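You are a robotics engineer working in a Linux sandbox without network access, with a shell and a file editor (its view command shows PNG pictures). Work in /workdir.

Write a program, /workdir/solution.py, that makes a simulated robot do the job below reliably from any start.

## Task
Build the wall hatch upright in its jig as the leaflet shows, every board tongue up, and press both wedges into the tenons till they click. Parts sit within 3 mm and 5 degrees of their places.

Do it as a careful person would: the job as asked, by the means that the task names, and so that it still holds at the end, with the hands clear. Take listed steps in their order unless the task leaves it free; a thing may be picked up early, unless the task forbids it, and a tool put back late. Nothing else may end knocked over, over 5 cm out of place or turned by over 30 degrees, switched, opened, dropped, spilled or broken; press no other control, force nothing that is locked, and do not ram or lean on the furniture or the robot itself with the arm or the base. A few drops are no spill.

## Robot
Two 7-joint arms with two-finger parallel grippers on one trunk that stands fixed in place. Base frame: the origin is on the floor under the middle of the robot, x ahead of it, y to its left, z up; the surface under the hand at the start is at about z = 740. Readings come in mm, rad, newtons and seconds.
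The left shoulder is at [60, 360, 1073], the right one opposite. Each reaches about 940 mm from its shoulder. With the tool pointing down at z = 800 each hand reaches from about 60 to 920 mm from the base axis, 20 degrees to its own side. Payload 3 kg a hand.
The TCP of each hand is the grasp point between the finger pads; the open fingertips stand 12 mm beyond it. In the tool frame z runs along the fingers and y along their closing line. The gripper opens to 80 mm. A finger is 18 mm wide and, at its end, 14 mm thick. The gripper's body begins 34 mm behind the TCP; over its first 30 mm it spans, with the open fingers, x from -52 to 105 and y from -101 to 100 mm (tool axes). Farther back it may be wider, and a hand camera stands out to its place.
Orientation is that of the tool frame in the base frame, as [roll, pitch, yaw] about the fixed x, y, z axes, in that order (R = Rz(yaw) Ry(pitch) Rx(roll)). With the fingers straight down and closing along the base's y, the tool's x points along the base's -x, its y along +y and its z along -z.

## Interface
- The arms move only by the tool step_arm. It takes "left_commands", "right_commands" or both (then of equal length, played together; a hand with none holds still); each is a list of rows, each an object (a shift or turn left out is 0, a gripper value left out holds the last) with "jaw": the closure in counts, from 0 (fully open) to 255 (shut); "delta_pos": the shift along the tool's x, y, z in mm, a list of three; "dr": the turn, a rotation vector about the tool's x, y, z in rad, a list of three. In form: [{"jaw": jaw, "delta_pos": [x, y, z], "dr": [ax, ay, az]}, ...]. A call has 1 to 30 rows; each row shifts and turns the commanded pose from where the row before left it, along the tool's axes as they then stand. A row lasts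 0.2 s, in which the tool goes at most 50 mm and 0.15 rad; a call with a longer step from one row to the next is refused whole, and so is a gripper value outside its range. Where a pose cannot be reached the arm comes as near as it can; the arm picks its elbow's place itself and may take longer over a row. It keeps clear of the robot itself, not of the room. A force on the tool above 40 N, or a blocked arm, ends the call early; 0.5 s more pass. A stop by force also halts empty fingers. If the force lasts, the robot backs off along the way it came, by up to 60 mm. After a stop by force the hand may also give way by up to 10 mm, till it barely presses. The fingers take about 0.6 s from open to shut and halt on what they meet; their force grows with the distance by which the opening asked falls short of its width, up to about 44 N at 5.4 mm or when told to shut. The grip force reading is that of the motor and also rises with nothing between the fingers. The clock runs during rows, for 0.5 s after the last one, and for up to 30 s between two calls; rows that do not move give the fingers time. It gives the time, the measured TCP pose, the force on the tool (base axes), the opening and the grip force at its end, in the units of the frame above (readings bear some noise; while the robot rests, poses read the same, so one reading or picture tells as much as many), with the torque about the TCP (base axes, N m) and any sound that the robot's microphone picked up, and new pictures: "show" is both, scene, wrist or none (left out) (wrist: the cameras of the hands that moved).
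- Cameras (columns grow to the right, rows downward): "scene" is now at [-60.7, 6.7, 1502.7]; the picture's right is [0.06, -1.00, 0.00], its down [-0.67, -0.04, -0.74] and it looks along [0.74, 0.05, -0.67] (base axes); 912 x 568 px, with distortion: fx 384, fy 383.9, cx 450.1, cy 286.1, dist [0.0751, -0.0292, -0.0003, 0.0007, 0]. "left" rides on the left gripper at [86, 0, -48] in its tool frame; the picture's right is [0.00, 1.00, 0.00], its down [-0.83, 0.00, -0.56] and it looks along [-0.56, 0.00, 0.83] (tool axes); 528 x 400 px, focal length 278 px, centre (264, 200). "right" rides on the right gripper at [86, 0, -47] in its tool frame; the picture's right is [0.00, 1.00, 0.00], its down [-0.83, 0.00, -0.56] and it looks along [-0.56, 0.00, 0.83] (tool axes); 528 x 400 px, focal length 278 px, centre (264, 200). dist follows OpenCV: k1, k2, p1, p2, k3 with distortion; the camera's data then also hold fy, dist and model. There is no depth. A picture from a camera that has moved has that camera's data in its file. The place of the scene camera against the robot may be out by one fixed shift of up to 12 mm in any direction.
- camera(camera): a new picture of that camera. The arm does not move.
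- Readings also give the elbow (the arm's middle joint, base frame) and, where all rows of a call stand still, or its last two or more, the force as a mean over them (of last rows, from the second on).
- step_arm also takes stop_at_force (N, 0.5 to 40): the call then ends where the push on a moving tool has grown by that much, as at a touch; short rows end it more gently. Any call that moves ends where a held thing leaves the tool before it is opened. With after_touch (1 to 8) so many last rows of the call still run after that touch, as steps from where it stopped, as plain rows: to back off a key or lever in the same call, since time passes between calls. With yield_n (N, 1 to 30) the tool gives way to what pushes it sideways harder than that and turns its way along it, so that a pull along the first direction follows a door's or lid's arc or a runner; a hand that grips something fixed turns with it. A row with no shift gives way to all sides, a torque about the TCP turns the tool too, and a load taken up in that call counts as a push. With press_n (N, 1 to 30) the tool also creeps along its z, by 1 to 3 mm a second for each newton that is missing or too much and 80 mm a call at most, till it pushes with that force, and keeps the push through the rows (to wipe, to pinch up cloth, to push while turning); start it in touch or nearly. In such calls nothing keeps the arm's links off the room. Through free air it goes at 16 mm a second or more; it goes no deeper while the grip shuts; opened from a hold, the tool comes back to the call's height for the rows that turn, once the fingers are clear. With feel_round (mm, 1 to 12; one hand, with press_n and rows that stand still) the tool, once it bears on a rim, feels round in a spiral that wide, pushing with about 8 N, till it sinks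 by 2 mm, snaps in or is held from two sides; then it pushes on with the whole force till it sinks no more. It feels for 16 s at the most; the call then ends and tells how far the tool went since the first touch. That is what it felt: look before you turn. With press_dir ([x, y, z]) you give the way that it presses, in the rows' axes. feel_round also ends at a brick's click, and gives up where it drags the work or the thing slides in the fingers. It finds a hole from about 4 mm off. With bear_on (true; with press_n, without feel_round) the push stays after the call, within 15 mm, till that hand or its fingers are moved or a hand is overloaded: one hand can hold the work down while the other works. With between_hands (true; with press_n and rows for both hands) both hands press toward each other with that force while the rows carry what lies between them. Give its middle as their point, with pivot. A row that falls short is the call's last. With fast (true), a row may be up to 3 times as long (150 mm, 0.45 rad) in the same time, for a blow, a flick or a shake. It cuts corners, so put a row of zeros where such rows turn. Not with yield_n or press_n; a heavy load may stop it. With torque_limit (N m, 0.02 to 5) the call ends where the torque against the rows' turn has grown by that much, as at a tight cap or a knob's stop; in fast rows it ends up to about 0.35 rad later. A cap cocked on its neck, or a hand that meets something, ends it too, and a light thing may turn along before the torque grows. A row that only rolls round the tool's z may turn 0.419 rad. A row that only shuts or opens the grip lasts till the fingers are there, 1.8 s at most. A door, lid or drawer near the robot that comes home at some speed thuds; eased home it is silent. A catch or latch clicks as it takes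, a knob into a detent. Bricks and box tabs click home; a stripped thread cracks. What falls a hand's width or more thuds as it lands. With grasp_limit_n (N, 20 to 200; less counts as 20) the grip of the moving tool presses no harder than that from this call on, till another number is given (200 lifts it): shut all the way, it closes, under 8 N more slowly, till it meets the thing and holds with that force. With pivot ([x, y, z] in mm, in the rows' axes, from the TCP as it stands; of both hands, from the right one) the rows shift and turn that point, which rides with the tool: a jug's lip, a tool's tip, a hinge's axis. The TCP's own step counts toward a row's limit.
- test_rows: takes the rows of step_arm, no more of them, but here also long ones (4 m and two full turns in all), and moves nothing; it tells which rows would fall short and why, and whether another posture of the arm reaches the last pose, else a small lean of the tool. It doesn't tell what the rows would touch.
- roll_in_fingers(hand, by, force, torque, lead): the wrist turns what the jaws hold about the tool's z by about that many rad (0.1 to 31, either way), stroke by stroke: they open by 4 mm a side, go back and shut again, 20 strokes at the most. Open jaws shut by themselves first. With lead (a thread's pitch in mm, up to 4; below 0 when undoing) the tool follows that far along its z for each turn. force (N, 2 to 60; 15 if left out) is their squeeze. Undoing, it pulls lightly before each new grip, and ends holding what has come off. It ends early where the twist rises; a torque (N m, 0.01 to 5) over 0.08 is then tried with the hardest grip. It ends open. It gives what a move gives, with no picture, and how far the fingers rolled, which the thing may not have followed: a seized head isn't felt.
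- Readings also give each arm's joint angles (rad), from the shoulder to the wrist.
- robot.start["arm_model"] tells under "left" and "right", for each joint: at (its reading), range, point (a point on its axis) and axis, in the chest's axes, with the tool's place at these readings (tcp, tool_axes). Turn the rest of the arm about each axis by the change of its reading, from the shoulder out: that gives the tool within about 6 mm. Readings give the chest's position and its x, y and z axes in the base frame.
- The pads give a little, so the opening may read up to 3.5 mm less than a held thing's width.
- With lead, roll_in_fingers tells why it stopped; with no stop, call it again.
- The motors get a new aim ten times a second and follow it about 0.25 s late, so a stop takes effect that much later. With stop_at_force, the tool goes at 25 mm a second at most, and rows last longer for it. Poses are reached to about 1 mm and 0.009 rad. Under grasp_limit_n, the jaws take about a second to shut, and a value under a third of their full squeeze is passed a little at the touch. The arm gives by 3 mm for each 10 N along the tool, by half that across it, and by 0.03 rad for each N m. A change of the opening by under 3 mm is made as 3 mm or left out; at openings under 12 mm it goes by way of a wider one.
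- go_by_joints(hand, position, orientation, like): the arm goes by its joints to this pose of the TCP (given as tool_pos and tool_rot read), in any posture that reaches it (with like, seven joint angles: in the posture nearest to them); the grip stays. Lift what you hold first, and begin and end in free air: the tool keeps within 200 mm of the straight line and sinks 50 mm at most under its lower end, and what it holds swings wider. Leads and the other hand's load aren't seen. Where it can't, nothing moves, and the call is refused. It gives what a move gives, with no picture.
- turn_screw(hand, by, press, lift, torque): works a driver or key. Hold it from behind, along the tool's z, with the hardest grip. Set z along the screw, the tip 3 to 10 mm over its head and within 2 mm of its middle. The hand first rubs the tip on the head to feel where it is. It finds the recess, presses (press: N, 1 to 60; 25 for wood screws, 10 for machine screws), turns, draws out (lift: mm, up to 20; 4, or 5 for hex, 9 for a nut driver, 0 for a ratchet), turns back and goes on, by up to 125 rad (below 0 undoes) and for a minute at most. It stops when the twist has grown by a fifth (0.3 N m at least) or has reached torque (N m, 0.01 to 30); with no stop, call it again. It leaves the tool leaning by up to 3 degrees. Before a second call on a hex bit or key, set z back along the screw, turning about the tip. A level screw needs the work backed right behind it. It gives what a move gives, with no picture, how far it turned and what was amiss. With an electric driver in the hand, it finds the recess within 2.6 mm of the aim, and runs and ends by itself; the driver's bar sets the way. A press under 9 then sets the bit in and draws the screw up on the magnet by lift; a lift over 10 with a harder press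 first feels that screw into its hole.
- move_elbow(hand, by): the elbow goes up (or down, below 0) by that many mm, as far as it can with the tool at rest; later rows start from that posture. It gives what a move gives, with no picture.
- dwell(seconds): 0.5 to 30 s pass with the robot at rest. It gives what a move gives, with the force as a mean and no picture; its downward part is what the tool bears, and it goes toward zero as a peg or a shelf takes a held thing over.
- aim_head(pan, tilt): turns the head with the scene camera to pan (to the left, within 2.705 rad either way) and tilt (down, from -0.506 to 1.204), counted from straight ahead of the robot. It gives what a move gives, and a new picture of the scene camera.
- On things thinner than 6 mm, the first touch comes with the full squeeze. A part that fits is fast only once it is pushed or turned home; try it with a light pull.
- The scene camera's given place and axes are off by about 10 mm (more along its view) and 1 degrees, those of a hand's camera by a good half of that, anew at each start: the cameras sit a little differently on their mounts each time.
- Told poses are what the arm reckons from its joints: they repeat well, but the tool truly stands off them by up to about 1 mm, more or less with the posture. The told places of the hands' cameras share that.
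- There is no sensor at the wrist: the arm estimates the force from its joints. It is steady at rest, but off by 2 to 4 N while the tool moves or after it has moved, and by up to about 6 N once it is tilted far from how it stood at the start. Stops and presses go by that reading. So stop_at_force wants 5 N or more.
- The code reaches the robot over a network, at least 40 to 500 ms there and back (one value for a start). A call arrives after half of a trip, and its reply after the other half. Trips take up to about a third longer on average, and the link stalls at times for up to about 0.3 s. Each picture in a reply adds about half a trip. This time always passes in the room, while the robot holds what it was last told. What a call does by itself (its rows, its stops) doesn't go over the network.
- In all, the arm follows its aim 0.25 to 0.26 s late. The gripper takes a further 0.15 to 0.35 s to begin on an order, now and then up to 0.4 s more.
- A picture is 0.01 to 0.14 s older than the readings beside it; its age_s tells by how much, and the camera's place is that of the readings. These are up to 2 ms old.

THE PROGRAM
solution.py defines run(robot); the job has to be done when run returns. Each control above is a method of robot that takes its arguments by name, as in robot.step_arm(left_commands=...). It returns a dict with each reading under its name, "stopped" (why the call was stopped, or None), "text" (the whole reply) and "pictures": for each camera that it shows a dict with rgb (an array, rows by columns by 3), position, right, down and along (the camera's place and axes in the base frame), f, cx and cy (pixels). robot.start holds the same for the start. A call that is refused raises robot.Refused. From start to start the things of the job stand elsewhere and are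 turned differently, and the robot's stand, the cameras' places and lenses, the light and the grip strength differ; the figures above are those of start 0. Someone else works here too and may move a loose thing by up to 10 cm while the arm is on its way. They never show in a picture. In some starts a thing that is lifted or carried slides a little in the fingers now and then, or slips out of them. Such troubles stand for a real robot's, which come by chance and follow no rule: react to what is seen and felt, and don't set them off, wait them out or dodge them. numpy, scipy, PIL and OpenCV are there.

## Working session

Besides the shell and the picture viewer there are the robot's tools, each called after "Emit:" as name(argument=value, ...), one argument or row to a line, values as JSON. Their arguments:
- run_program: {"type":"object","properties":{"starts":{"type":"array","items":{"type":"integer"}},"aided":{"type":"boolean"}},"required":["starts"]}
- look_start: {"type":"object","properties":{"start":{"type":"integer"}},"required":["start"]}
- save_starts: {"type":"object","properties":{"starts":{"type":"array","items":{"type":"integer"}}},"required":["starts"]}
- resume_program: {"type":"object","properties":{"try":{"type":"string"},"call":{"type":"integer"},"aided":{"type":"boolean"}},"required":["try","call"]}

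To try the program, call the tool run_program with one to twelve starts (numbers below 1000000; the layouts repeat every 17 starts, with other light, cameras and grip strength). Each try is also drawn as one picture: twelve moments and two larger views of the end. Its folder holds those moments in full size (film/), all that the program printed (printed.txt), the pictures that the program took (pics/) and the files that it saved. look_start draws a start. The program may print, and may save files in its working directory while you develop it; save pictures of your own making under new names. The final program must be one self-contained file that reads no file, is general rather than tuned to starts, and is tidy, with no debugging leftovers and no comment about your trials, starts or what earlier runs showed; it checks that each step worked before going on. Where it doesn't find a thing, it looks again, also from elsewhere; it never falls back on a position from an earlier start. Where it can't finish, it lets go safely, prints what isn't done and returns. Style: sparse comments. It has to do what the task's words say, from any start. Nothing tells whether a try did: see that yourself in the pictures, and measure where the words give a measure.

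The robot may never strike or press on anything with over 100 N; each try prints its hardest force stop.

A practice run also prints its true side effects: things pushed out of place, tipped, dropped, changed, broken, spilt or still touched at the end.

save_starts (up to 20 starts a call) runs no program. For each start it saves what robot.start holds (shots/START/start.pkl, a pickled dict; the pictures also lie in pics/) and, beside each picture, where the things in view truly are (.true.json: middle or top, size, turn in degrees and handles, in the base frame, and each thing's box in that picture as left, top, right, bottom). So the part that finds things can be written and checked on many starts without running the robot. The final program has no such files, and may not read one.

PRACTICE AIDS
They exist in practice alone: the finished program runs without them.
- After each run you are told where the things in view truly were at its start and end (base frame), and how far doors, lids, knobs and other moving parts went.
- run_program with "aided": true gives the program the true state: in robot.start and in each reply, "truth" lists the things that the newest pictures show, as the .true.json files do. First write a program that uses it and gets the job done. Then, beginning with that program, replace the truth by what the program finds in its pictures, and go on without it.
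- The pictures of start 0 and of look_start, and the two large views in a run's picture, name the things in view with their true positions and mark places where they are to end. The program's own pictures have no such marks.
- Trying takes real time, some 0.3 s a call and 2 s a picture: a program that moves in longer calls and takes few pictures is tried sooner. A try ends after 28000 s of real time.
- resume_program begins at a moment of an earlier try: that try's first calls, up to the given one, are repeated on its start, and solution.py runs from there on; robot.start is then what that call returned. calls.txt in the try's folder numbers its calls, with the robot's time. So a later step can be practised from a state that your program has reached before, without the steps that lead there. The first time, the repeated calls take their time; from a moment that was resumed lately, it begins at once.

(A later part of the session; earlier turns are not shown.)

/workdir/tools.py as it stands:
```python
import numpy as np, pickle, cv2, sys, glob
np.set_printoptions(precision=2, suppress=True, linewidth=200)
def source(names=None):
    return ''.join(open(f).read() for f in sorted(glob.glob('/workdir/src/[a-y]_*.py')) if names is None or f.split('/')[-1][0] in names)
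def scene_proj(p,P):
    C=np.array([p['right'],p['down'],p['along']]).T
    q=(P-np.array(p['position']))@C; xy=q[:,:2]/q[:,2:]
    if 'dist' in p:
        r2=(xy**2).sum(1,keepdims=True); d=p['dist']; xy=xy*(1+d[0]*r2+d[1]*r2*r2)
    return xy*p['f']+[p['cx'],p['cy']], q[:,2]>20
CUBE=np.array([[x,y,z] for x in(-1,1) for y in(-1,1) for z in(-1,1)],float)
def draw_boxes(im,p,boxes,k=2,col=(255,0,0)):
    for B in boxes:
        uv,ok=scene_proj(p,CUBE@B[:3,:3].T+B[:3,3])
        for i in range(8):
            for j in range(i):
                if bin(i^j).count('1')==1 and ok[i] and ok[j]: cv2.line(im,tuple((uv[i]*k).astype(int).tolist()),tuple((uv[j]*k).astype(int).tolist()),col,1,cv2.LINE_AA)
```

```bash
cd /workdir && cat src/h_eyes.py
```

```text
# ---------------------------------------------------------------- looking

CALIBRATION = ((0, 80, (0,)), (55, 42, (0,)), (0, 55, (180,)), (0, 75, (90, 270)), (-25, 45, (0,)))
AROUND = ((0, 82, (0, 180)), (-35, 55, (0, 180)), (0, 48, (0, 180)), (55, 55, (0, 180)))
SLIDE_IN_FINGERS = (4, 0.5, 3), (0.8, 2.5, 0.8)
ARM_ERROR = 1.2, 0.15
PLAY_IN_JIG = (0.4, 0.6, 0.3), (0.05, 0.1, 0.14)


class Eyes(Mover):
    """Finds the things on the bench and keeps track of them."""

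    def __init__(self, robot):
        super().__init__(robot)
        self.robot, self.jig, self.last_seen = robot, None, None

    def look(self, arm, target, distance, sides):
        return [arm.shoot() for swing, rise, rolls in sides
                if self.post(arm, self.viewpoints(arm, target, [(distance, swing, rise, roll) for roll in rolls]))]

    def spot_jig(self):
        for pan in (0, 0.5, -0.5):
            picture = self.robot.aim_head(pan=pan, tilt=0.75)['pictures']['scene']
            lens = np.array([[picture['f'], 0, picture['cx']], [0, picture['f'], picture['cy']], [0, 0, 1]])
            straight = cv2.undistort(picture['rgb'], lens, np.array(picture.get('dist', [0] * 5), float))
            view = View({**picture, 'rgb': straight}, told_pose(picture), HAND[:0])
            view.bench_tint = bench_tint(view, self.table)
            if jig := find_fixture([view], JIG, [], self.table):
                return jig
        raise Trouble('the jig is nowhere to be seen')

    def calibrate(self, arm):
        """Works out where the jig stands and how the arm's camera really sits, from several views of the jig."""
        views, tools = [], []
        for distance, side in itertools.product((320, 280, 360), CALIBRATION):
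            for view in self.look(arm, self.jig.middle, distance, [side]):
                views.append(view)
                tools.append(arm.pose)
            if len(views) < 4 or side is not CALIBRATION[-1]:
                continue
            arm.bench_tint = bench_tint(views[0], self.table)
            for view, tool in zip(views, tools):
                view.pose, view.bench_tint = tool @ arm.mount, arm.bench_tint
            if jig := find_fixture(views, JIG, [], self.table):
                doubts = [Doubt(((6, 6, 1), (0, 0, 2)), (jig, jig.pose)), Doubt((7, 0.6), *((view, view.pose) for view in views))]
                fit(views, [jig], doubts + [Doubt((0.5, 0.1), pair) for pair in zip(views, tools)], [])
                if evidence(views, jig, []).convinces:
                    mount = np.mean([inv(tool) @ view.pose for view, tool in zip(views, tools)], 0)
                    arm.mount = aimed(mount[:3, 3], mount[:3, 2], mount[:3, 1])
                    self.jig.pose = jig.pose
                    return views
        raise Trouble(f'the {arm.name} camera does not make out the jig')

    def survey(self):
        for arm in self.arms:
            self.park(arm)
        self.jig = self.spot_jig()
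        self.things.append(self.jig)
        views = []
        for arm in self.arms:
            views += self.calibrate(arm)
            views += self.look(arm, self.jig.middle + 320 * arm.side * Y, 380, AROUND)
            self.park(arm)
        self.table = self.jig.boxes[0, 2, 3] - JIG.size[2] / 2
        for kind in NESTS:
            if fixture := find_fixture(views, kind, self.things, self.table):
                fit(views, [fixture], [Doubt(((3, 3, 0.3), (0, 0, 1.5)), (fixture, fixture.pose))], self.things)
                self.things.append(fixture)
        self.find_missing(views)
        self.map_bench(views)
        self.searching, self.last_seen = False, self.jig.middle

    def map_bench(self, views):
        """Finds the bench's front edge, and fences off whatever is not plain bench behind the jig."""
        grid = bench_grid(self.table)
        free = (from_above(views, PALE, self.table)[0] > 1) | (depth_in(grid + 5 * Z, boxes_of(self.things)) > -25)
        free = cv2.medianBlur(np.uint8(free), 15) > 0
        x, y = grid[:, 0, 0], grid[0, :, 1]
        self.front = np.median(x[free.argmax(0)][free.any(0)]) + 40
        self.sides = np.percentile(y[np.nonzero(free[x < self.jig.middle[0]])[1]], (10, 90))
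        backs = np.where(free | (x < self.jig.middle[0] + 100)[:, None], x[-1], x[:, None]).min(0)
        self.unexplored = [box((backs[n].min(), 1400), (y[n[0]], y[n[-1]] + CELL), (0, self.table + 280))
                           for n in np.array_split(np.arange(len(y)), 16)]

    def find_missing(self, views, likely=()):
        """Looks for the missing parts in the places made for them, then anywhere on the bench."""
        places = [(kinds, t.pose @ pose) for t in self.things for kinds, pose in NESTS.get(t.kind, ())] + list(likely)
        guesses = {Thing(kinds[0], pose): kinds for kinds, pose in places if set(kinds) & set(self.missing())}
        guesses = {guess: kinds for guess, kinds in guesses.items() if all(norm(t.middle - guess.middle) > 10 for t in self.things)}
        for guess, kinds in guesses.items():
            others = self.things + [other for other in guesses if other is not guess]
            readings = {identify(views, Thing(kind, guess.pose), [kind], others) for kind in kinds if kind in self.missing()}
            self.things += [thing for thing in readings if evidence(views, thing, others).proves(thing.kind)][:1]
        region = box((self.front - 50, 1150), 750, (self.table - 5, self.table + 340))
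        while self.missing() and (thing := find_part(views, list(self.missing()), self.things, self.bench, region)):
            self.things.append(thing)

    def look_round(self, spot, distance):
        """Pictures of a spot from sides as different as can be had."""
        around, views = spot + 0.2 * distance * CORNERS * [1, 1, 0], []
        arms = [arm for arm in self.arms if (spot - self.jig.middle)[1] * arm.side > -160]

        def worth(view):
            eye = view.pose[:3, 3]
            novelty = min([0.7] + [norm(eye - other.pose[:3, 3]) / distance for other in views])
            return 2 * novelty + view.shows(around, boxes_of(self.placed.values())).mean() + (eye - spot)[2] / distance / 2

        for arm in arms:
            outlooks = [(distance, RANDOM.uniform(-70, 130), RANDOM.uniform(35, 88), RANDOM.choice([0, 0, 90, 180, 270]))
                        for _ in range(200)]
            found = [(arm.view_from(tool, 80), cost, q, tool) for cost, q, tool in self.viewpoints(arm, spot, outlooks)]
            for _ in range(5 - len(arms)):
                if self.post(arm, [(0.1 * (cost + norm(q - arm.q)) - worth(view), q, tool) for view, cost, q, tool in found]):
                    views.append(arm.shoot())
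        return views

    def review(self, views):
        """Corrects the places of the loose parts, and forgets those that are gone."""
        for part in self.loose():
            before = part.pose
            refit(views, part, self.things)
            verdict = evidence(views, part, self.things)
            if verdict.refutes:
                self.things.remove(part)
            elif not verdict.convinces:
                part.pose = before

    def search(self, seats):
        """Looks for the missing parts, outward from where one was last seen; in full if the seats can't do without."""
        middle, kind = self.jig.middle, seats[0].kind
        near = np.clip(self.last_seen, middle - [150, 500, 0], middle + [120, 500, 0])
        far = [(middle + [x, y, 0], 350) for x in (-100, 120) for y in range(-450, 451, 300)]
        close = [(middle + [x, y, 0], 210) for x in (-120, 30, 150) for y in range(-490, 491, 140)]
        looks = sorted(far + close, key=lambda look: norm(look[0] - near) + (look[1] < 300) * 400 * (kind is not WEDGE))
        likely = [((kind,), seat.place()) for seat in seats]
        self.searching = True
        try:
            for count, (spot, distance) in enumerate([(near, 330), (near, 220), *looks]):
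                views = self.look_round(spot, distance)
                if len(views) > 1:
                    self.review(views)
                    self.find_missing(views, likely)
                if not self.missing() or count > 0 and self.loose(kind):
                    return
        finally:
            self.searching = False
        raise Unfinishable(f'can not find the {kind.name}')

    def check_pick(self, arm, part):
        view, turns = arm.shoot(), np.array([0.6, 0.6, 1]) * (0.7 + 80 / part.kind.size.max())
        fit([view], [part], [Doubt(((2, 2, 0.8), turns), (part, frame(part.middle)))], self.things, tries=12)
        if not evidence([view], part, self.things)._replace(short_edges=np.nan).convinces:
            raise Lost(part)

    def watch(self, observer, part, references, doubts, views, tolerance, keep_clear=HAND[:0], at_least=0):
        """Adds views until they should tell, within the tolerance, where a part's marks are against the nearest references."""
        marks = carry(part.pose, part.kind.marks)
        things = [part] + [t for t in references if t in self.things]
        nearest = [max(things[1:], key=lambda t: depth_in(mark, t.boxes), default=references[0]) for mark in marks]
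        G = np.concatenate([motion(mark[None], part, doubts) - motion(mark[None], other, doubts) for mark, other in zip(marks, nearest)])

        def spread(*more):
            H = np.eye(G.shape[2]) + sum(information(view, things, doubts, self.things) for view in more) + known
            return np.sqrt((G @ inv(H) * G).sum((1, 2)).max())

        def in_sight(view):
            share = view.shows(around, boxes_of(t for t in self.things if t not in things)).mean()
            return share - norm(view.pose[:3, 3] - marks.mean(0)) / 1000

        around = (marks[:, None] + 15 * CORNERS).reshape(-1, 3)
        for count in range(max(2, at_least)):
            known = sum(information(view, things, doubts, self.things) for view in views)
            if count >= at_least and spread() < tolerance:
                return
            options = []
            if clearance(observer.body, keep_clear) > 20:
                options.append((max(spread(observer.view_from(observer.pose, observer.width)) / tolerance, 0.8) - 0.1, None, None))
            if not options or options[0][0] > 0.9 or count or at_least > 1:
                outlooks = [(130 + RANDOM.uniform(0, 18) ** 2, RANDOM.uniform(-50, 90), RANDOM.uniform(10, 75),
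                             RANDOM.choice([0, 0, 0, 90, 180, 270])) for _ in range(300)]
                found = [(observer.view_from(tool, 80), cost, q, tool)
                         for cost, q, tool in self.viewpoints(observer, marks.mean(0) - 10 * Z, outlooks, keep_clear)]
                found.sort(key=lambda option: 0.03 * option[1] - in_sight(option[0]) + RANDOM.uniform(0, 0.3))
                options = options[:not count] + [(max(spread(view) / tolerance, 0.8) + 0.03 * cost, q, tool)
                                                 for view, cost, q, tool in found[:30]]
            if self.post(observer, options):
                views.append(observer.shoot())

    def play_of(self, supports, *riders):
        """The doubts about placed parts: the whole has play in the jig, and each part in its joints."""
        parts = [t for t in supports if t is not self.jig]
        whole = Doubt(PLAY_IN_JIG, *((t, self.jig.pose) for t in (*parts, *riders)))
        return [whole] + [Doubt(leeway(t.kind, 0.25), (t, t.pose)) for t in parts if t.kind is not TONGUED_RAIL]

    def measure(self, arm, supports=(), tolerance=2.8, keep_clear=None, stay=False):
        """Finds how the load sits in the hand, and against its supports; with stay, the other hand keeps its place."""
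        part, own = arm.load, arm.shoot()
        views, keep_clear = [own] + [arm.other.shoot() for _ in range(stay)], arm.body if keep_clear is None else keep_clear
        doubts = [Doubt(SLIDE_IN_FINGERS, (part, arm.pose)), Doubt(ARM_ERROR, (part, arm.pose), (own, arm.pose)), *self.play_of(supports)]
        for attempt in range(1 if stay else 3):
            if not stay:
                self.watch(arm.other, part, supports or [own], doubts, views, tolerance, keep_clear, 2 * bool(attempt))
            before = {owner: owner.pose for owner in (*supports, *views)}
            readings = []
            for pose in self.poses_in_hand(arm, views):
                for owner in before:
                    owner.pose = before[owner]
                part.pose = pose
                fit(views, [part, *supports], doubts + [wobble(view) for view in views], self.things)
                verdict = evidence(views, part, self.things)
                readings.append((verdict.odds - 15 * bool(readings), verdict, {t: t.pose for t in (part, *supports)}))
                if verdict.convinces and not verdict.short_edges < 0.42:
                    break
            _, verdict, poses = max(readings, key=lambda reading: reading[0])
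            for owner, pose in (before | poses if verdict.convinces else before).items():
                owner.pose = pose
            if verdict.convinces:
                arm.grip = inv(part.pose) @ arm.pose
                return
        part.pose = arm.pose @ inv(arm.grip)
        raise Trouble(f'can not make out the {part.kind.name} in the {arm.name} hand')

    def poses_in_hand(self, arm, views):
        """Yields the expected pose of the load, then others that the pictures suggest."""
        yield arm.pose @ inv(arm.grip)
        known = [t for t in self.things if t is not arm.load]
        seeds = np.array([arm.pose @ turn(Y, a) @ shift(0, 0, z) @ inv(arm.grip) for a in range(-80, 81, 2) for z in range(-9, 10, 3)])
        yield from best_guesses([Clues(view, arm.load.kind.colour, known) for view in views], arm.load.kind, seeds, count=3)

    def locate_seated(self, part, supports, observer, looks):
        """Measures a part that was let go in its seat."""
        doubts = [Doubt(((0.6, 0.6, 4), (1.2, 0.6, 0.6)), (part, part.pose @ frame(part.kind.marks.mean(0))))]
        doubts += self.play_of(supports, part)
        views, expected = [], part.pose
        for attempt in range(2):
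            self.watch(observer, part, supports, doubts, views, 1.3, observer.other.body, looks + attempt)
            part.pose = expected
            fit(views, [part, *supports], doubts + [wobble(view) for view in views], self.things)
            if evidence(views, part, self.things).convinces:
                return
        raise Lost(part)
```

```bash
cd /workdir && cat src/i_job.py; cat debug.py torture.py
```

```text
# ---------------------------------------------------------------- the job

ENTRY, SEATED, PRESSED_HOME = 12, 2.0, 3.0
GOES_PER_SEAT, GOES_PER_GRIP = 24, 4


def level(pose, like):
    """The pose's place and long axis, upright and heading as the other pose."""
    return aimed(pose[:3, 3], Z, pose[:3, 1] * np.sign(pose[:3, 1] @ like[:3, 1]))


class Job(Eyes):
    def __init__(self, robot):
        super().__init__(robot)
        self.steps, self.fumbles = list(self.leaflet()), 0

    def leaflet(self):
        """The leaflet's steps; the seats within one may be filled in any order."""
        placed, stiles = self.placed, ['left stile', 'right stile']

        def on_rail(side):
            offset = shift(0, side * (MORTISE_Y + TENON_Y), RAIL_HEIGHT) @ turn(Z, 90 + 90 * side)
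            return lambda: level(placed['bottom rail'].pose, self.jig.pose) @ offset

        def between_stiles(z):
            def place():
                left, right = (carry(placed[name].pose, [0, TENON_Y, STILE_BODY]) for name in stiles)
                return aimed((left + right) / 2 + Z * z, Z, left - right)
            return place

        def in_tenon(name):
            return lambda: level(placed[name].pose @ shift(0, TENON_Y, STILE_BODY + HEAD - 20), self.jig.pose)

        yield [Seat('bottom rail', TONGUED_RAIL, lambda: self.jig.pose, JIG_WALL, ['jig'])]
        yield [Seat(name, STILE, on_rail(side), FOOT, ['bottom rail', 'jig']) for name, side in zip(stiles, (1, -1))]
        for n, kind in enumerate([PALE_BOARD] * 4 + [SLOTTED_BOARD, PALE_BOARD]):
            depth, falls = STILE_BODY - n * BOARD_HEIGHT, (0, 20, 40) if n < 3 else (0,)
            yield [Seat(f'board {n + 1}', kind, between_stiles(-depth), depth, stiles, (-40, 0, 1), falls)]
        yield [Seat('top rail', GROOVED_RAIL, between_stiles(0), HEAD, stiles)]
        yield [Seat(name.replace('stile', 'wedge'), WEDGE, in_tenon(name), 20, [name, 'top rail'], falls=(0, 6))
               for name in stiles]

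    def supports(self, seat):
        return [self.placed.get(name, self.jig) for name in seat.supports]

    def clicked(self):
        return any(sound in arm.heard for arm in self.arms for sound in ('snap', 'click'))

    def pick(self, seats):
        """Takes a part for the seats, first of all one that lies against the work; gives the arm that holds it."""
        parts, work = self.loose(seats[0].kind), boxes_of([self.jig, *self.placed.values()])
        parts = [part for part in parts if clearance(part.boxes, work) < 10] or parts
        for squeeze in (0, 4)[:1 + self.setbacks % 2]:
            if self.fumbles < 3 and (plan := self.plan_pick(parts, seats, 1.0 - squeeze)):
                return self.grasp(*plan, SLACK - squeeze)
        self.fumbles = 0
        plan = self.plan_nudge(parts, seats)
        if plan:
            self.nudge(*plan)
        raise Lost(plan[0] if plan else parts[0])

    def grasp(self, part, arm, i, tilt, q, slack):
        grip, width, above = part.kind.grips[i], part.kind.widths[i], shift(0, 0, self.lift_for(part))
        self.travel(arm, q, above @ tilted(part.pose @ grip, tilt))
        arm.jaws(width + abs(tilt) / 2 + slack)
        self.check_pick(arm, part)
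        tool = tilted(part.pose @ grip, tilt)
        arm.slide(above @ tool, stride=15)
        arm.slide(tool, stop_at_force=12)
        self.fumbles += 1
        if norm((arm.pose - tool)[:3, 3]) < 3:
            arm.jaws(0)
            if -3.5 < arm.width - width < 2 + abs(tilt) / 2:
                arm.hold(part, grip)
                arm.heard = arm.other.heard = ''
                self.lift(arm, above @ tool)
                self.fumbles = 0
                return arm
            arm.jaws(width + abs(tilt) / 2 + slack)
        arm.slide(above @ tool)
        raise Lost(part)

    def lift(self, arm, top):
        """Lifts the load; from the edge of the arm's reach it is also drawn in, where there is room."""
        clear, drawn_in = shift(0, 0, 18) @ arm.aim, shift(-min(arm.load.middle[0] - self.jig.middle[0], 100)) @ top
        gaps = clearance(np.array([clear, *line(clear, drawn_in, 6)])[:, None] @ arm.on_tool, self.obstacles(arm.load))
        if (top - drawn_in)[0, 3] > 40 and gaps.min() > 4:
            arm.slide(clear, stride=9)
            top = drawn_in
        arm.slide(top, stride=12)

    def nudge(self, part, pose, way, press):
        """Drags a part over the bench with the fingertips."""
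        arm, q, path = press
        arm.jaws(0)
        self.travel(arm, q, path[0])
        if arm.lower(path[2, 2, 3] - 10, 9, stride=2) > 1:
            arm.bear_down(way, 8)
            part.pose = pose
        arm.slide(shift(0, 0, HOVER) @ arm.aim)

    def put_down(self, arm):
        tool, q = self.plan_rest(arm)
        self.travel(arm, q, shift(0, 0, HOVER) @ tool)
        arm.lower(tool[2, 3] - 4, 8, stride=2)
        arm.load = None
        arm.jaws(arm.width + SLACK)
        arm.slide(shift(0, 0, HOVER) @ tool)

    def hand_over(self, giver, seats):
        part, taker = giver.load, giver.other
        pose, i, q_giver, q_taker = self.plan_handover(giver, seats)
        grip, width, back = part.kind.grips[i], part.kind.widths[i], shift(0, 0, -HOVER)
        self.travel(giver, q_giver, pose @ giver.grip)
        self.travel(taker, q_taker, pose @ grip @ back)
        taker.jaws(width + SLACK + 6)
        self.measure(giver, stay=True)
        tool = part.pose @ grip
        if gap_between(part, pose) > 15:
            return
        taker.slide(tool @ back, stride=15)
        if taker.slide(tool, stop_at_force=12):
            taker.jaws(0)
            if abs(taker.width - width) < 3:
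                taker.hold(part, inv(part.pose) @ taker.pose)
                giver.load = None
                giver.jaws(giver.width + SLACK + 6)
                giver.slide(giver.aim @ back)
                return
            taker.jaws(width + SLACK + 6)
        taker.slide(tool @ back)

    def insert(self, arm, seat, q, flip, fall):
        part, staging = arm.load, seat.path(flip, fall)[0]
        self.travel(arm, q, staging @ arm.grip)
        body = arm.boxes(arm.q, arm.on_tool, arm.pose)
        way = [body] + [frame(Z * z - seat.staging) @ body for z in (0, -seat.depth / 2, -seat.depth)]
        self.measure(arm, self.supports(seat), 0.8, np.concatenate(way))
        if gap_between(part, staging) > 8:
            return
        staging, goal = seat.path(flip, fall)[0] @ arm.grip, seat.place() @ flip @ arm.grip
        above = shift(0, 0, seat.depth + 4) @ goal
        arm.slide(staging, stride=10)
        try:
            if not (arm.slide(above, stop_at_force=10) and self.enter(arm, seat, goal[2, 3], fall)):
                arm.slide(shift(0, 0, above[2, 3] - arm.aim[2, 3]) @ arm.aim, stride=10)
                arm.slide(staging)
                return
            arm.load, part.pose = None, seat.place() @ flip
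            arm.jaws(arm.width + SLACK + 3)
        finally:
            if not arm.load:
                arm.slide(way_out(arm.aim, above[2, 3] - arm.aim[2, 3]))
        self.confirm(seat, part, arm.other)

    def enter(self, arm, seat, bottom, fall):
        """Takes the load down into its seat, feeling for the way where it is caught; tells whether to let it go."""
        part, entered = arm.load, bottom + seat.depth - ENTRY
        if arm.lower(entered, 9) > 3:
            arm.feel_in()
            if arm.lower(entered, 9) > 3:
                return False
        if len(part.kind.marks) > 1:
            expected = carry(part.pose, part.kind.marks)
            try:
                self.measure(arm, self.supports(seat), stay=True)
            except Lost:
                raise
            except Trouble:
                return False
            if (carry(part.pose, part.kind.marks) - expected)[:, 2].max() > 5:
                return False
        if arm.lower(bottom + (fall or -3), 16) + fall > 50:
            return False
        if part.kind is WEDGE and not fall and not self.clicked():
            arm.lower(bottom - 12, 30, stride=1)
        return True

    def confirm(self, seat, part, observer):
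        """Checks that a part sits in its seat, and presses it home where it stands proud. A wedge has to click."""
        for attempt in range(5):
            if part.kind is WEDGE and self.clicked():
                return self.accept(seat, part)
            self.locate_seated(part, self.supports(seat), observer, 1 + bool(attempt))
            heights = seat.heights(part)
            if not seat.holds(part):
                break
            if part.kind is not WEDGE and heights.max() < (SEATED if attempt < 2 else PRESSED_HOME):
                return self.accept(seat, part)
            if 0 < attempt < 4:
                observer = self.press_home(part, part.kind.marks[heights.argmax()], heights.max()) or observer
        seat.misfits += 1
        raise Lost(part)

    def accept(self, seat, part):
        """Books a part as placed; the joints tell where the placed parts are better than the last pictures."""
        self.placed[seat.name], self.setbacks = part, 0
        for filled in (seat for step in self.steps for seat in step if seat.name in self.placed):
            self.placed[filled.name].pose = filled.home(self.placed[filled.name])

    def press_home(self, part, mark, proud):
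        """Presses a part down with shut fingertips, as near to a mark as they get; gives the hand that stayed free."""
        end = part.kind.middle * Z + mark * Y
        points = np.linspace(end * [1, 0.9, 1], part.kind.middle, 5) if len(part.kind.marks) > 1 else end[None]
        if press := self.plan_press(part, carry(part.pose, points), -proud * Z):
            arm, q, path = press
            arm.jaws(0)
            self.travel(arm, q, path[0])
            arm.lower(path[-2, 2, 3] - 12, 30 if part.kind is WEDGE else 18, stride=2)
            arm.slide(path[0])
            return arm.other
        return None

    def advance(self, seats):
        """One go at getting a part nearer to one of the seats."""
        arm = next((arm for arm in self.arms if arm.load), None)
        if not arm:
            if self.missing():
                self.search(seats)
            for seat, part in itertools.product(seats, self.loose(seats[0].kind)):
                if seat.holds(part) and seat.misfits < 2:
                    return self.confirm(seat, part, self.arms[int(part.middle[1] < 0)])
            arm = self.pick(seats)
            for seat in seats:
                seat.misfits = 0
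        part, arm.goes = arm.load, arm.goes + 1
        if arm.goes > GOES_PER_GRIP:
            self.put_down(arm)
            raise Lost(part)
        self.measure(arm)
        options = [(seat, *self.rate_placings(arm, part, seat, arm.grip[None], [arm.width])) for seat in seats]
        seat, costs, starts, ways = min(options, key=lambda option: option[1][0])
        if np.isfinite(costs[0]):
            return self.insert(arm, seat, starts[0], *ways[0])
        return self.hand_over(arm, seats)

    def fill(self, step):
        """Keeps at one step of the leaflet until its seats are filled."""
        reason = 'it does not go in'
        for go in itertools.count():
            seats = [seat for seat in step if seat.name not in self.placed]
            if not seats:
                return
            if go == GOES_PER_SEAT * len(step):
                raise Unfinishable(f'gave up on the {seats[0].name}: {reason}')
            try:
                self.advance(seats)
            except Trouble as trouble:
                reason = trouble
                self.setbacks += 1
                if isinstance(trouble, Lost):
                    self.last_seen = trouble.thing.middle
                    self.things.remove(trouble.thing)

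    def let_go(self):
        """Puts down what the hands still hold and takes them clear."""
        for arm in self.arms:
            with contextlib.suppress(Trouble):
                if arm.load:
                    self.put_down(arm)
        for arm in self.arms:
            with contextlib.suppress(Trouble):
                self.park(arm)


def run(robot):
    job = Job(robot)
    try:
        job.survey()
        for step in job.steps:
            job.fill(step)
    except (Trouble, Unfinishable, robot.Refused) as reason:
        undone = [seat.name for step in job.steps for seat in step if seat.name not in job.placed]
        print(f'Stopped, {reason}. Not done: {", ".join(undone)}.')
    else:
        print('The hatch is built and both wedges have clicked.')
    job.let_go()


# ======== development harness (not part of the final program)
import sys, pickle, builtins, time, traceback
_log = open('log.txt', 'w', buffering=1)
np.set_printoptions(precision=2, suppress=True, linewidth=250)
def log(*a): builtins.print(*a, file=_log)
def print(*a): log(*a); builtins.print(*a)
def six(T): return np.r_[T[:3, 3], np.degrees(rotation_vector(T[:3, :3]))].round(1)
class D: calls = 0; job = None; truth = None; truths = {}; clock = 0; events = []; t0 = time.process_time()
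def brief(x):
    if isinstance(x, Thing): return f'{x.kind.name}{x.middle.round(1)}'
    if isinstance(x, (Arm, Seat, Kind)): return x.name
    if isinstance(x, Evidence): return 'E(%d %.2f %.2f %.2f)' % x
    if isinstance(x, np.ndarray): return str(x[:3, 3].round(1)) if x.shape == (4, 4) else str(x.round(1)) if x.size < 4 else '.'
    if isinstance(x, (list, tuple)): return '[' + ' '.join(brief(y) for y in x[:4]) + (f' ..{len(x)}]' if len(x) > 4 else ']')
    if isinstance(x, float): return '%.1f' % x
    return str(x) if isinstance(x, (int, np.integer, str, bool, type(None))) else '.'
def traced(cls, name, after=False):
    f = getattr(cls, name); static = isinstance(cls.__dict__.get(name), staticmethod)
    def g(*a, **k):
        head = name + ' ' + ' '.join(brief(x) for x in (*a[0 if static or cls is Arm else 1:], *k.values()))
        if not after: log('>', D.calls, head)
        try: r = f(*a, **k)
        except Exception as e:
            if not getattr(e, 'told', 0):
                e.told = 1; log('!!', D.calls, name, type(e).__name__, e); D.events.append(f'{D.calls}:{name}:{e}')
                if not isinstance(e, (Trouble, Unfinishable)): log(traceback.format_exc())
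            raise
        if after: log('=', D.calls, head, '->', brief(r))
        return r
    setattr(cls, name, staticmethod(g) if static else g)
for n in 'survey calibrate search look_round grasp nudge put_down hand_over insert confirm press_home check_pick locate_seated let_go'.split(): traced(Job, n)
traced(Job, 'enter', True); traced(Arm, 'lower', True); traced(Planner, 'plan_pick', True); traced(Planner, 'plan_nudge', True)
_feel = Arm.feel_in
def feel_in(self): D.events.append(f'{D.calls}:feel {self.load.kind.name}'); _feel(self)
Arm.feel_in = feel_in
_measure = Job.measure
def measure(self, arm, *a, **k):
    log('>', D.calls, 'measure', arm.name, brief(a[:2]), k); g = arm.grip; t = time.process_time()
    try: _measure(self, arm, *a, **k)
    except Trouble as e:
        if not getattr(e, 'told', 0): e.told = 1; log('!!', e); D.events.append(f'{D.calls}:measure:{e}')
        raise
    log('  in hand change', six(inv(arm.grip) @ g), brief(arm.load), '%.1fs' % (time.process_time() - t))
    for t in D.truth or []:
        if norm(arm.load.middle - t['centre']) < 15: log('   truth', t['name'], t['centre'], t['yaw'], t['tilt'])
Job.measure = measure
_evidence = evidence
def evidence(views, thing, others):
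    r = _evidence(views, thing, others)
    if sys._getframe(1).f_code.co_name not in ('<lambda>', '<dictcomp>') and not (sys._getframe(1).f_code.co_name == 'find_part' and r.speaks_against): log('   ', len(views), 'views', brief(thing), brief(r))
    return r
_accept = Job.accept
def accept(self, seat, part):
    log('PLACED', seat.name, six(inv(seat.home(part)) @ part.pose), 'cpu %.0f' % (time.process_time() - D.t0)); _accept(self, seat, part)
Job.accept = accept
_fm = Job.find_missing
def find_missing(self, views, *a):
    old = list(self.things); _fm(self, views, *a)
    for t in self.things:
        if t not in old and len(old) > 8:
            near = min(D.truths.values(), key=lambda u: norm(t.middle - u['centre']), default=None)
            log('  FOUND', brief(t), 'span', unit(t.span).round(2), 'up', t.pose[2, :3].round(2), near and (near['name'], near['centre'], near['yaw'], near['tilt']))
    if self.missing(): log('  still missing', [k.name for k in self.missing()], [(u['name'], u['centre'], u['yaw'], u['tilt']) for u in D.truths.values() if all(norm(t.middle - u['centre']) > 8 for t in self.things)])
Job.find_missing = find_missing
_nudge = Job.nudge
def nudge(self, part, pose, way, press):
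    log('  NUDGE from', part.middle.round(), unit(part.span).round(2), 'press', press[2][2][:3, 3].round(), press[2][2][:3, 2].round(2), 'way', way.round(), 'to', carry(pose, part.kind.middle).round(), unit(Thing(part.kind, pose).span).round(2)); _nudge(self, part, pose, way, press)
Job.nudge = nudge
_search = Job.search
def search(self, seats): D.truths = {}; return _search(self, seats)
Job.search = search
class Spy:
    def __init__(s, robot): s.robot, s.start, s.Refused = robot, robot.start, robot.Refused
    def __getattr__(s, name):
        def f(**k):
            SABOTAGE(s, name, k)
            try: r = getattr(s.robot, name)(**k)
            except s.Refused as e: log('REFUSED', name, e); raise
            D.calls += 1; D.clock = r.get('clock', D.clock)
            odd = {a: b for a, b in r.items() if a not in s.start and 'mean' not in a and 'allow' not in a and a != 'truth'}
            if name == 'camera':
                D.truth = r.get('truth'); J = D.job; D.truths.update({tuple(u['centre']): u for u in D.truth or []})
                p = dict(r['pictures'][k['camera']]); p['rgb'] = cv2.imencode('.png', p['rgb'])[1]
                pickle.dump(dict(cam=k['camera'], picture=p, truth=D.truth, things=[(t.kind.name, t.pose) for t in J.things], front=J.front, sides=J.sides, table=J.table, unexplored=J.unexplored, placed={n: J.things.index(t) for n, t in J.placed.items()},
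                    arms={a.name: dict(q=a.q, pose=a.pose, width=a.width, mount=a.mount, tint=a.bench_tint, load=J.things.index(a.load) if a.load else None) for a in J.arms}),
                    open('%03d_%s.pkl' % (D.calls, k['camera']), 'wb'))
                log('     ', D.calls, 'shot', k['camera'])
            else:
                h = k.get('hand') or ('left' if 'left_commands' in k else 'right')
                log('     ', D.calls, r['clock'], h[0], name[:4], r[h + '_tool_pos'], 'w', r[h + '_width'], r[h + '_wrist_force'], np.array(r[h + '_joint angles']), str(odd or '')[:260])
                if name == 'go_by_joints' and r['stopped'] and 'left the tool' not in r['stopped']: D.events.append(f'{D.calls}:BUMP {r["stopped"][:40]}')
            return r
        return f
_init = Job.__init__
def init(self, robot): D.job = self; _init(self, robot)
Job.__init__ = init
_run = run
def SABOTAGE(spy, name, k): pass
def run(robot):
    try: _run(Spy(robot))
    finally: print('calls', D.calls, 'clock', D.clock, 'cpu %.0f' % (time.process_time() - D.t0), '; '.join(e.replace('lost track of a', 'lost')[:50] for e in D.events[:24]))

# ======== forced drops, to practise the recovery
class T: rng = None; load = None; plan = None; count = collections.Counter()
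CHANCE = {'wedge': 0.85, 'pale board': 0.3, 'slotted board': 0.3, 'grooved rail': 0.6, 'stile': 0.1, 'tongued rail': 0.1}
def SABOTAGE(spy, name, k):
    J = D.job
    if T.rng is None: T.rng = np.random.default_rng(int(abs(np.sum(spy.start['left_tool_pos'])) * 1000))
    arm = next((a for a in J.arms if a.load), None)
    if not arm: T.load = None; return
    if arm.load is not T.load:
        T.load = arm.load; key = len(J.placed); T.count[key] += 1
        T.plan = None
        if T.rng.random() < CHANCE.get(arm.load.kind.name, 0.5) * (1, 0.3, 0)[min(T.count[key] - 1, 2)]:
            T.plan = T.rng.choice([0, 0.15, 0.4, 1.0], p=[0.5, 0.2, 0.15, 0.15]) * T.rng.uniform(0.3, 1.5)
    if T.plan is None or name != 'go_by_joints' or k['hand'] != arm.name: return
    if T.plan > 1: T.plan -= 1; return
    r = spy.robot
    if T.plan:
        q = arm.q + T.plan * (np.array(k['like']) - arm.q); P = arm.reach(q)
        try: arm.read(r.go_by_joints(hand=arm.name, position=P[:3, 3].tolist(), orientation=roll_pitch_yaw(P), like=q.tolist()))
        except r.Refused: pass
    T.plan = None
    r.step_arm(**{arm.name + '_commands': [{'jaw': round(255 * (1 - (arm.width + 7) / 80))}, {}]})
    reply = r.step_arm(**{arm.name + '_commands': [{'jaw': 255}]})
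    log('DROP', D.calls, brief(arm.load)); D.events.append(f'{D.calls}:DROP'); arm.read(reply); arm.aim = arm.pose
    arm.take_in(reply)
```

```bash
cd /workdir && ls runs/ | tail -5; ls runs/023* | head -30; cat off.py; cat lc.py; cat ev.py; cat fo.py; cat wp.py
```

```text
023_start13
023_start3
023_start6
023_start7
023_start9
runs/023_start0:
006_left.pkl
011_left.pkl
014_left.pkl
016_left.pkl
020_left.pkl
023_left.pkl
026_left.pkl
028_left.pkl
030_left.pkl
034_right.pkl
038_right.pkl
041_right.pkl
043_right.pkl
047_right.pkl
050_right.pkl
053_right.pkl
055_right.pkl
057_right.pkl
061_left.pkl
063_left.pkl
065_left.pkl
070_right.pkl
072_right.pkl
074_right.pkl
078_left.pkl
083_left.pkl
086_left.pkl
090_right.pkl
093_right.pkl
from tools import *
import time, json, os
exec(source())
BYNAME={k.name:k for k in [JIG,HOLDER,RACK,*PARTS]}
class R:
    class Refused(Exception): pass
def six(T): return np.r_[T[:3,3],np.degrees(rotation_vector(T[:3,:3]))].round(2)
def job_at(f):
    r=R(); r.start=pickle.load(open('shots/0/start.pkl','rb'))
    J=Job(r); d=pickle.load(open(f,'rb')); J.d=d
    J.things=[Thing(BYNAME[n],p) for n,p in d['things']]; J.jig=J.things[0]
    J.searching=False; J.sides=(-480,480); J.last_seen=J.jig.middle
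    for k in ('front','table','unexplored','sides'):
        if k in d: setattr(J,k,d[k])
    J.placed.update({n:J.things[i] for n,i in d.get('placed',{}).items()})
    for a in J.arms:
        s=d['arms'][a.name]; a.q,a.pose,a.aim,a.width,a.mount,a.bench_tint=s['q'],s['pose'],s['pose'],s['width'],s['mount'],s['tint']
        if s['load'] is not None: a.hold(J.things[s['load']],inv(J.things[s['load']].pose)@a.pose)
    return J
def load(f,like=None):
    J=job_at(f); d=J.d; a=J.arms[d['cam']=='right']; p=dict(d['picture']); p['rgb']=cv2.imdecode(p['rgb'],1); a.picture=p
    if like is not None:
        b=like.arms[d['cam']=='right']; a.mount,a.bench_tint=b.mount,b.bench_tint
    v=a.view_from(a.pose,a.width); v.J=J; v.arm=a; v.name=f; v.d=d
    return v
def draw(v,things,k=2,others=None):
    im=cv2.resize(np.ascontiguousarray(v.rgb[...,::-1]),None,fx=k,fy=k,interpolation=cv2.INTER_CUBIC)
    for t in things:
        px=v.outline(t,things if others is None else others,12/k).pixels
        for p in px: cv2.circle(im,tuple((((p+.5)*k-.5)*16).round().astype(int).tolist()),10,(0,255,255) if t.kind.colour==GREEN else (255,0,0),-1,cv2.LINE_AA,4)
    cv2.putText(im,v.name.split('/')[-1][:-4],(4,14),0,.45,(0,0,255),1,cv2.LINE_AA)
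    return im
def grid(ims,cols,out='v/a.png'):
    ims=list(ims)
    while len(ims)%cols: ims.append(ims[0]*0)
    cv2.imwrite(out,np.vstack([np.hstack(ims[i:i+cols]) for i in range(0,len(ims),cols)]))
def pk(run,n): return glob.glob(f'runs/{run:03d}_*/{n:03d}_*.pkl' if isinstance(run,int) else f'runs/{run}/{n:03d}_*.pkl')[0]
#!/usr/bin/env python
# lc.py run from to [g]: compact log between call numbers; g keeps joint moves
import sys,re
run,a,b=sys.argv[1],int(sys.argv[2]),int(sys.argv[3]); c=0; last=None; rep=0
for l in open(f'/workdir/runs/{run}/log.txt'):
    l=re.sub(r' +',' ',l).replace('[ ','[').strip(); w=l.split()
    if not w: continue
    n=w[1] if w[0] in('>','=','!!') and len(w)>1 else w[0]
    if n.isdigit() and w[1:2]!=['views']: c=int(n)
    if not a<=c<=b: continue
    if len(sys.argv)<5 and (' shot ' in l or 'go_b' in l and '{' not in l): continue
    l=re.sub(r' \[(-?[\d.]+ *){7}\]','',l)
    if l==last: continue
    last=l; print(l[:230])
#!/usr/bin/env python
# ev.py run [from to]: main events only
import sys,re
run=sys.argv[1]; a,b=(int(sys.argv[2]),int(sys.argv[3])) if len(sys.argv)>2 else (0,9999); c=0
for l in open(f'/workdir/runs/{run}/log.txt'):
    l=re.sub(r' +',' ',l).replace('[ ','[').strip(); w=l.split()
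    if not w: continue
    n=w[1] if w[0] in('>','=','!!','DROP') and len(w)>1 else w[0]
    if n.isdigit() and w[1:2]!=['views']: c=int(n)
    if not a<=c<=b: continue
    if w[0] in('DROP','NUDGE','FOUND','still','!!','PLACED') or w[0]=='=' and w[2].startswith('plan') or w[0]=='>' and w[2] in('hand_over','put_down','press_home') or 'stopped' in l and 'go_b' in l:
        l=re.sub(r'plan_(pick|nudge) .* ->',r'\1',l).replace('hatch board','').replace('lost track of a','lost').replace('z-axis','z').replace('x-axis','x')
        print(l[:190])
#!/usr/bin/env python
import sys,re,glob,numpy as np
rows=[]
for f in sorted(sum((glob.glob(f'/workdir/runs/{r}*/log.txt') for r in sys.argv[1:]),[])):
    ev={}; c=0
    for l in open(f):
        l=re.sub(r' +',' ',l).replace('[ ','[').strip(); w=l.split()
        if w and w[0].isdigit() and w[1]!='views': c=int(w[0])
        m=re.match(r'(\d+) views (.*?\]) (E.*)',l)
        if m: ev[m[2]]=(m[1],m[3])
        m=re.match(r"FOUND (.*?)\[(.*?)\].*\('(.*?)', \[(.*?)\]",l)
        if m:
            p=np.array(m[2].split(),float); t=np.array(m[4].split(','),float)
            rows.append((np.linalg.norm(p-t)>7,f.split('/')[-2][4:],c,m[1],p.round().astype(int).tolist(),*ev.get(f'{m[1]}[{m[2]}]',('?','?'))))
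for r in rows:
    if r[0]: print('BAD',*r[1:])
for k in sorted({r[3] for r in rows}):
    E=np.array([[float(x) for x in r[-1][2:-1].split()] for r in rows if not r[0] and r[3]==k and r[-1]!='?'])
    if len(E): print(k,len(E),'min',np.nanmin(E,0),'10%',np.nanpercentile(E,10,0).round(2),'median',np.nanmedian(E,0))
from off import *
import re
for f in sorted(glob.glob(f'runs/{sys.argv[1]}*/log.txt')):
    L=[re.sub(r' +',' ',l).replace('[ ','[').strip() for l in open(f)]
    for i,l in enumerate(L):
        m=re.match(r'> (\d+) grasp (.*?)\[(.*?)\] (\w+) (\d+) (-?\d+) . (\d)',l)
        if not m or (m[2]!='wedge')==(len(sys.argv)<3): continue
        K=BYNAME[m[2]]; g=int(m[5]); G=K.grips[g]; out=[]; ws=[]
        for k in L[i+1:]:
            if re.match(r'> \d+ (grasp|search)',k): break
            w=re.search(r'step \[.*?\] w ([\d.]+)',k)
            if w and len(ws)<5: ws.append(w[1]+('!' if 'stopped' in k else ''))
            if k.startswith(('DROP','PLACED')): out.append(k.split()[0])
            if k.startswith('!!'): out.append(k[3:40])
            if re.match(r'> \d+ (hand_over|put_down|press_home|insert)',k): out.append(k.split()[2])
        if len(sys.argv)<3 and abs(G[2,2])>.9 and out==['insert','PLACED']: continue
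        if len(sys.argv)>2 and not any('grasp' in o or 'check' in o for o in out): continue
        print(f.split('/')[1][9:],m[1],m[2][:6],np.array(m[3].split(),float).round().astype(int).tolist(),m[4][0],'w',K.widths[g],'d',K.depths[g],'z',G[:3,2].round(1),'tilt',m[6],'sl',m[7],ws[2:],*out)
```

```bash
cd /workdir && grep -n "BUMP\|can not make out" runs/023_start*/log.txt | cut -c1-220 | head -30; for s in 0 3 6 7 9 11 12 13; do echo "== $s"; tail -1 runs/023_start$s/log.txt | cut -c1-900; done
```

```text
runs/023_start3/log.txt:309:!! can not make out the stile in the left hand
runs/023_start3/log.txt:734:!! can not make out the slotted board in the right hand
runs/023_start3/log.txt:761:!! can not make out the slotted board in the right hand
runs/023_start3/log.txt:1436:calls 813 clock 1555.2 cpu 300 65:DROP; 65:insert:lost tongued rail; 160:measure:can not make out the stile in the left; 162:BUMP stopped (right hand): the force on the t; 164:BUMP stopped (r
runs/023_start6/log.txt:2048:!! can not make out the wedge in the left hand
runs/023_start6/log.txt:2070:!! can not make out the wedge in the left hand
runs/023_start6/log.txt:2125:!! can not make out the wedge in the left hand
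runs/023_start6/log.txt:2147:!! can not make out the wedge in the left hand
runs/023_start6/log.txt:2737:calls 1571 clock 3617.5 cpu 621 135:DROP; 135:hand_over:lost stile; 377:DROP; 377:insert:lost slotted board; 483:DROP; 483:insert:lost grooved rail; 560:DROP; 560:insert:lost wedge; 593:inser
== 0
calls 821 clock 1717.1 cpu 350 115:DROP; 115:insert:lost stile; 446:DROP; 446:insert:lost pale board; 521:DROP; 521:insert:lost grooved rail; 582:DROP; 582:insert:lost wedge; 645:DROP; 645:insert:lost wedge; 673:grasp:lost wedge; 734:DROP; 734:insert:lost wedge
== 3
calls 813 clock 1555.2 cpu 300 65:DROP; 65:insert:lost tongued rail; 160:measure:can not make out the stile in the left; 162:BUMP stopped (right hand): the force on the t; 164:BUMP stopped (right hand): the force on the t; 382:DROP; 382:insert:lost slotted board; 411:measure:can not make out the slotted board in ; 423:measure:can not make out the slotted board in ; 489:DROP; 489:insert:lost pale board; 566:DROP; 566:insert:lost grooved rail; 588:DROP; 588:insert:lost grooved rail; 648:DROP; 648:insert:lost wedge; 703:DROP; 703:insert:lost wedge; 734:grasp:lost wedge
== 6
calls 1571 clock 3617.5 cpu 621 135:DROP; 135:hand_over:lost stile; 377:DROP; 377:insert:lost slotted board; 483:DROP; 483:insert:lost grooved rail; 560:DROP; 560:insert:lost wedge; 593:insert:lost wedge; 691:feel wedge; 712:feel wedge; 728:feel wedge; 747:feel wedge; 778:insert:lost wedge; 1186:measure:can not make out the wedge in the lef; 1194:measure:can not make out the wedge in the lef; 1222:measure:can not make out the wedge in the lef; 1230:measure:can not make out the wedge in the lef; 1256:grasp:lost wedge; 1302:locate_seated:lost wedge; 1501:DROP; 1501:insert:lost wedge
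== 7
calls 938 clock 2121.0 cpu 378 68:insert:lost tongued rail; 262:grasp:lost pale board; 327:insert:lost pale board; 484:DROP; 484:hand_over:lost pale board; 611:DROP; 611:insert:lost grooved rail; 721:DROP; 721:insert:lost wedge; 749:DROP; 749:insert:lost wedge
== 9
calls 918 clock 2157.9 cpu 351 182:DROP; 182:insert:lost pale board; 379:DROP; 379:insert:lost slotted board; 461:DROP; 461:insert:lost pale board; 487:DROP; 487:hand_over:lost pale board; 503:check_pick:lost pale board; 570:DROP; 570:insert:lost grooved rail; 656:DROP; 656:insert:lost wedge; 688:DROP; 688:insert:lost wedge; 749:grasp:lost wedge; 772:grasp:lost wedge; 794:grasp:lost wedge; 849:DROP; 849:insert:lost wedge
== 11
calls 1563 clock 2997.5 cpu 846 211:grasp:lost pale board; 415:DROP; 415:insert:lost pale board; 525:DROP; 525:insert:lost wedge; 567:feel wedge; 577:locate_seated:lost wedge
== 12
calls 787 clock 1534.9 cpu 280 183:DROP; 183:insert:lost pale board; 294:DROP; 294:insert:lost pale board; 398:DROP; 398:insert:lost slotted board; 466:DROP; 466:insert:lost pale board; 541:DROP; 541:insert:lost grooved rail; 623:DROP; 623:insert:lost wedge; 698:DROP; 698:insert:lost wedge; 725:hand_over:no way to pass the wedge to the othe; 726:hand_over:no way to pass the wedge to the othe; 727:hand_over:no way to pass the wedge to the othe; 728:hand_over:no way to pass the wedge to the othe
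== 13
calls 997 clock 2114.4 cpu 440 81:feel tongued rail; 131:DROP; 131:hand_over:lost stile; 286:DROP; 286:insert:lost pale board; 354:DROP; 354:insert:lost pale board; 589:DROP; 589:insert:lost wedge; 614:DROP; 614:insert:lost wedge; 806:DROP; 806:insert:lost wedge; 909:grasp:lost wedge
```

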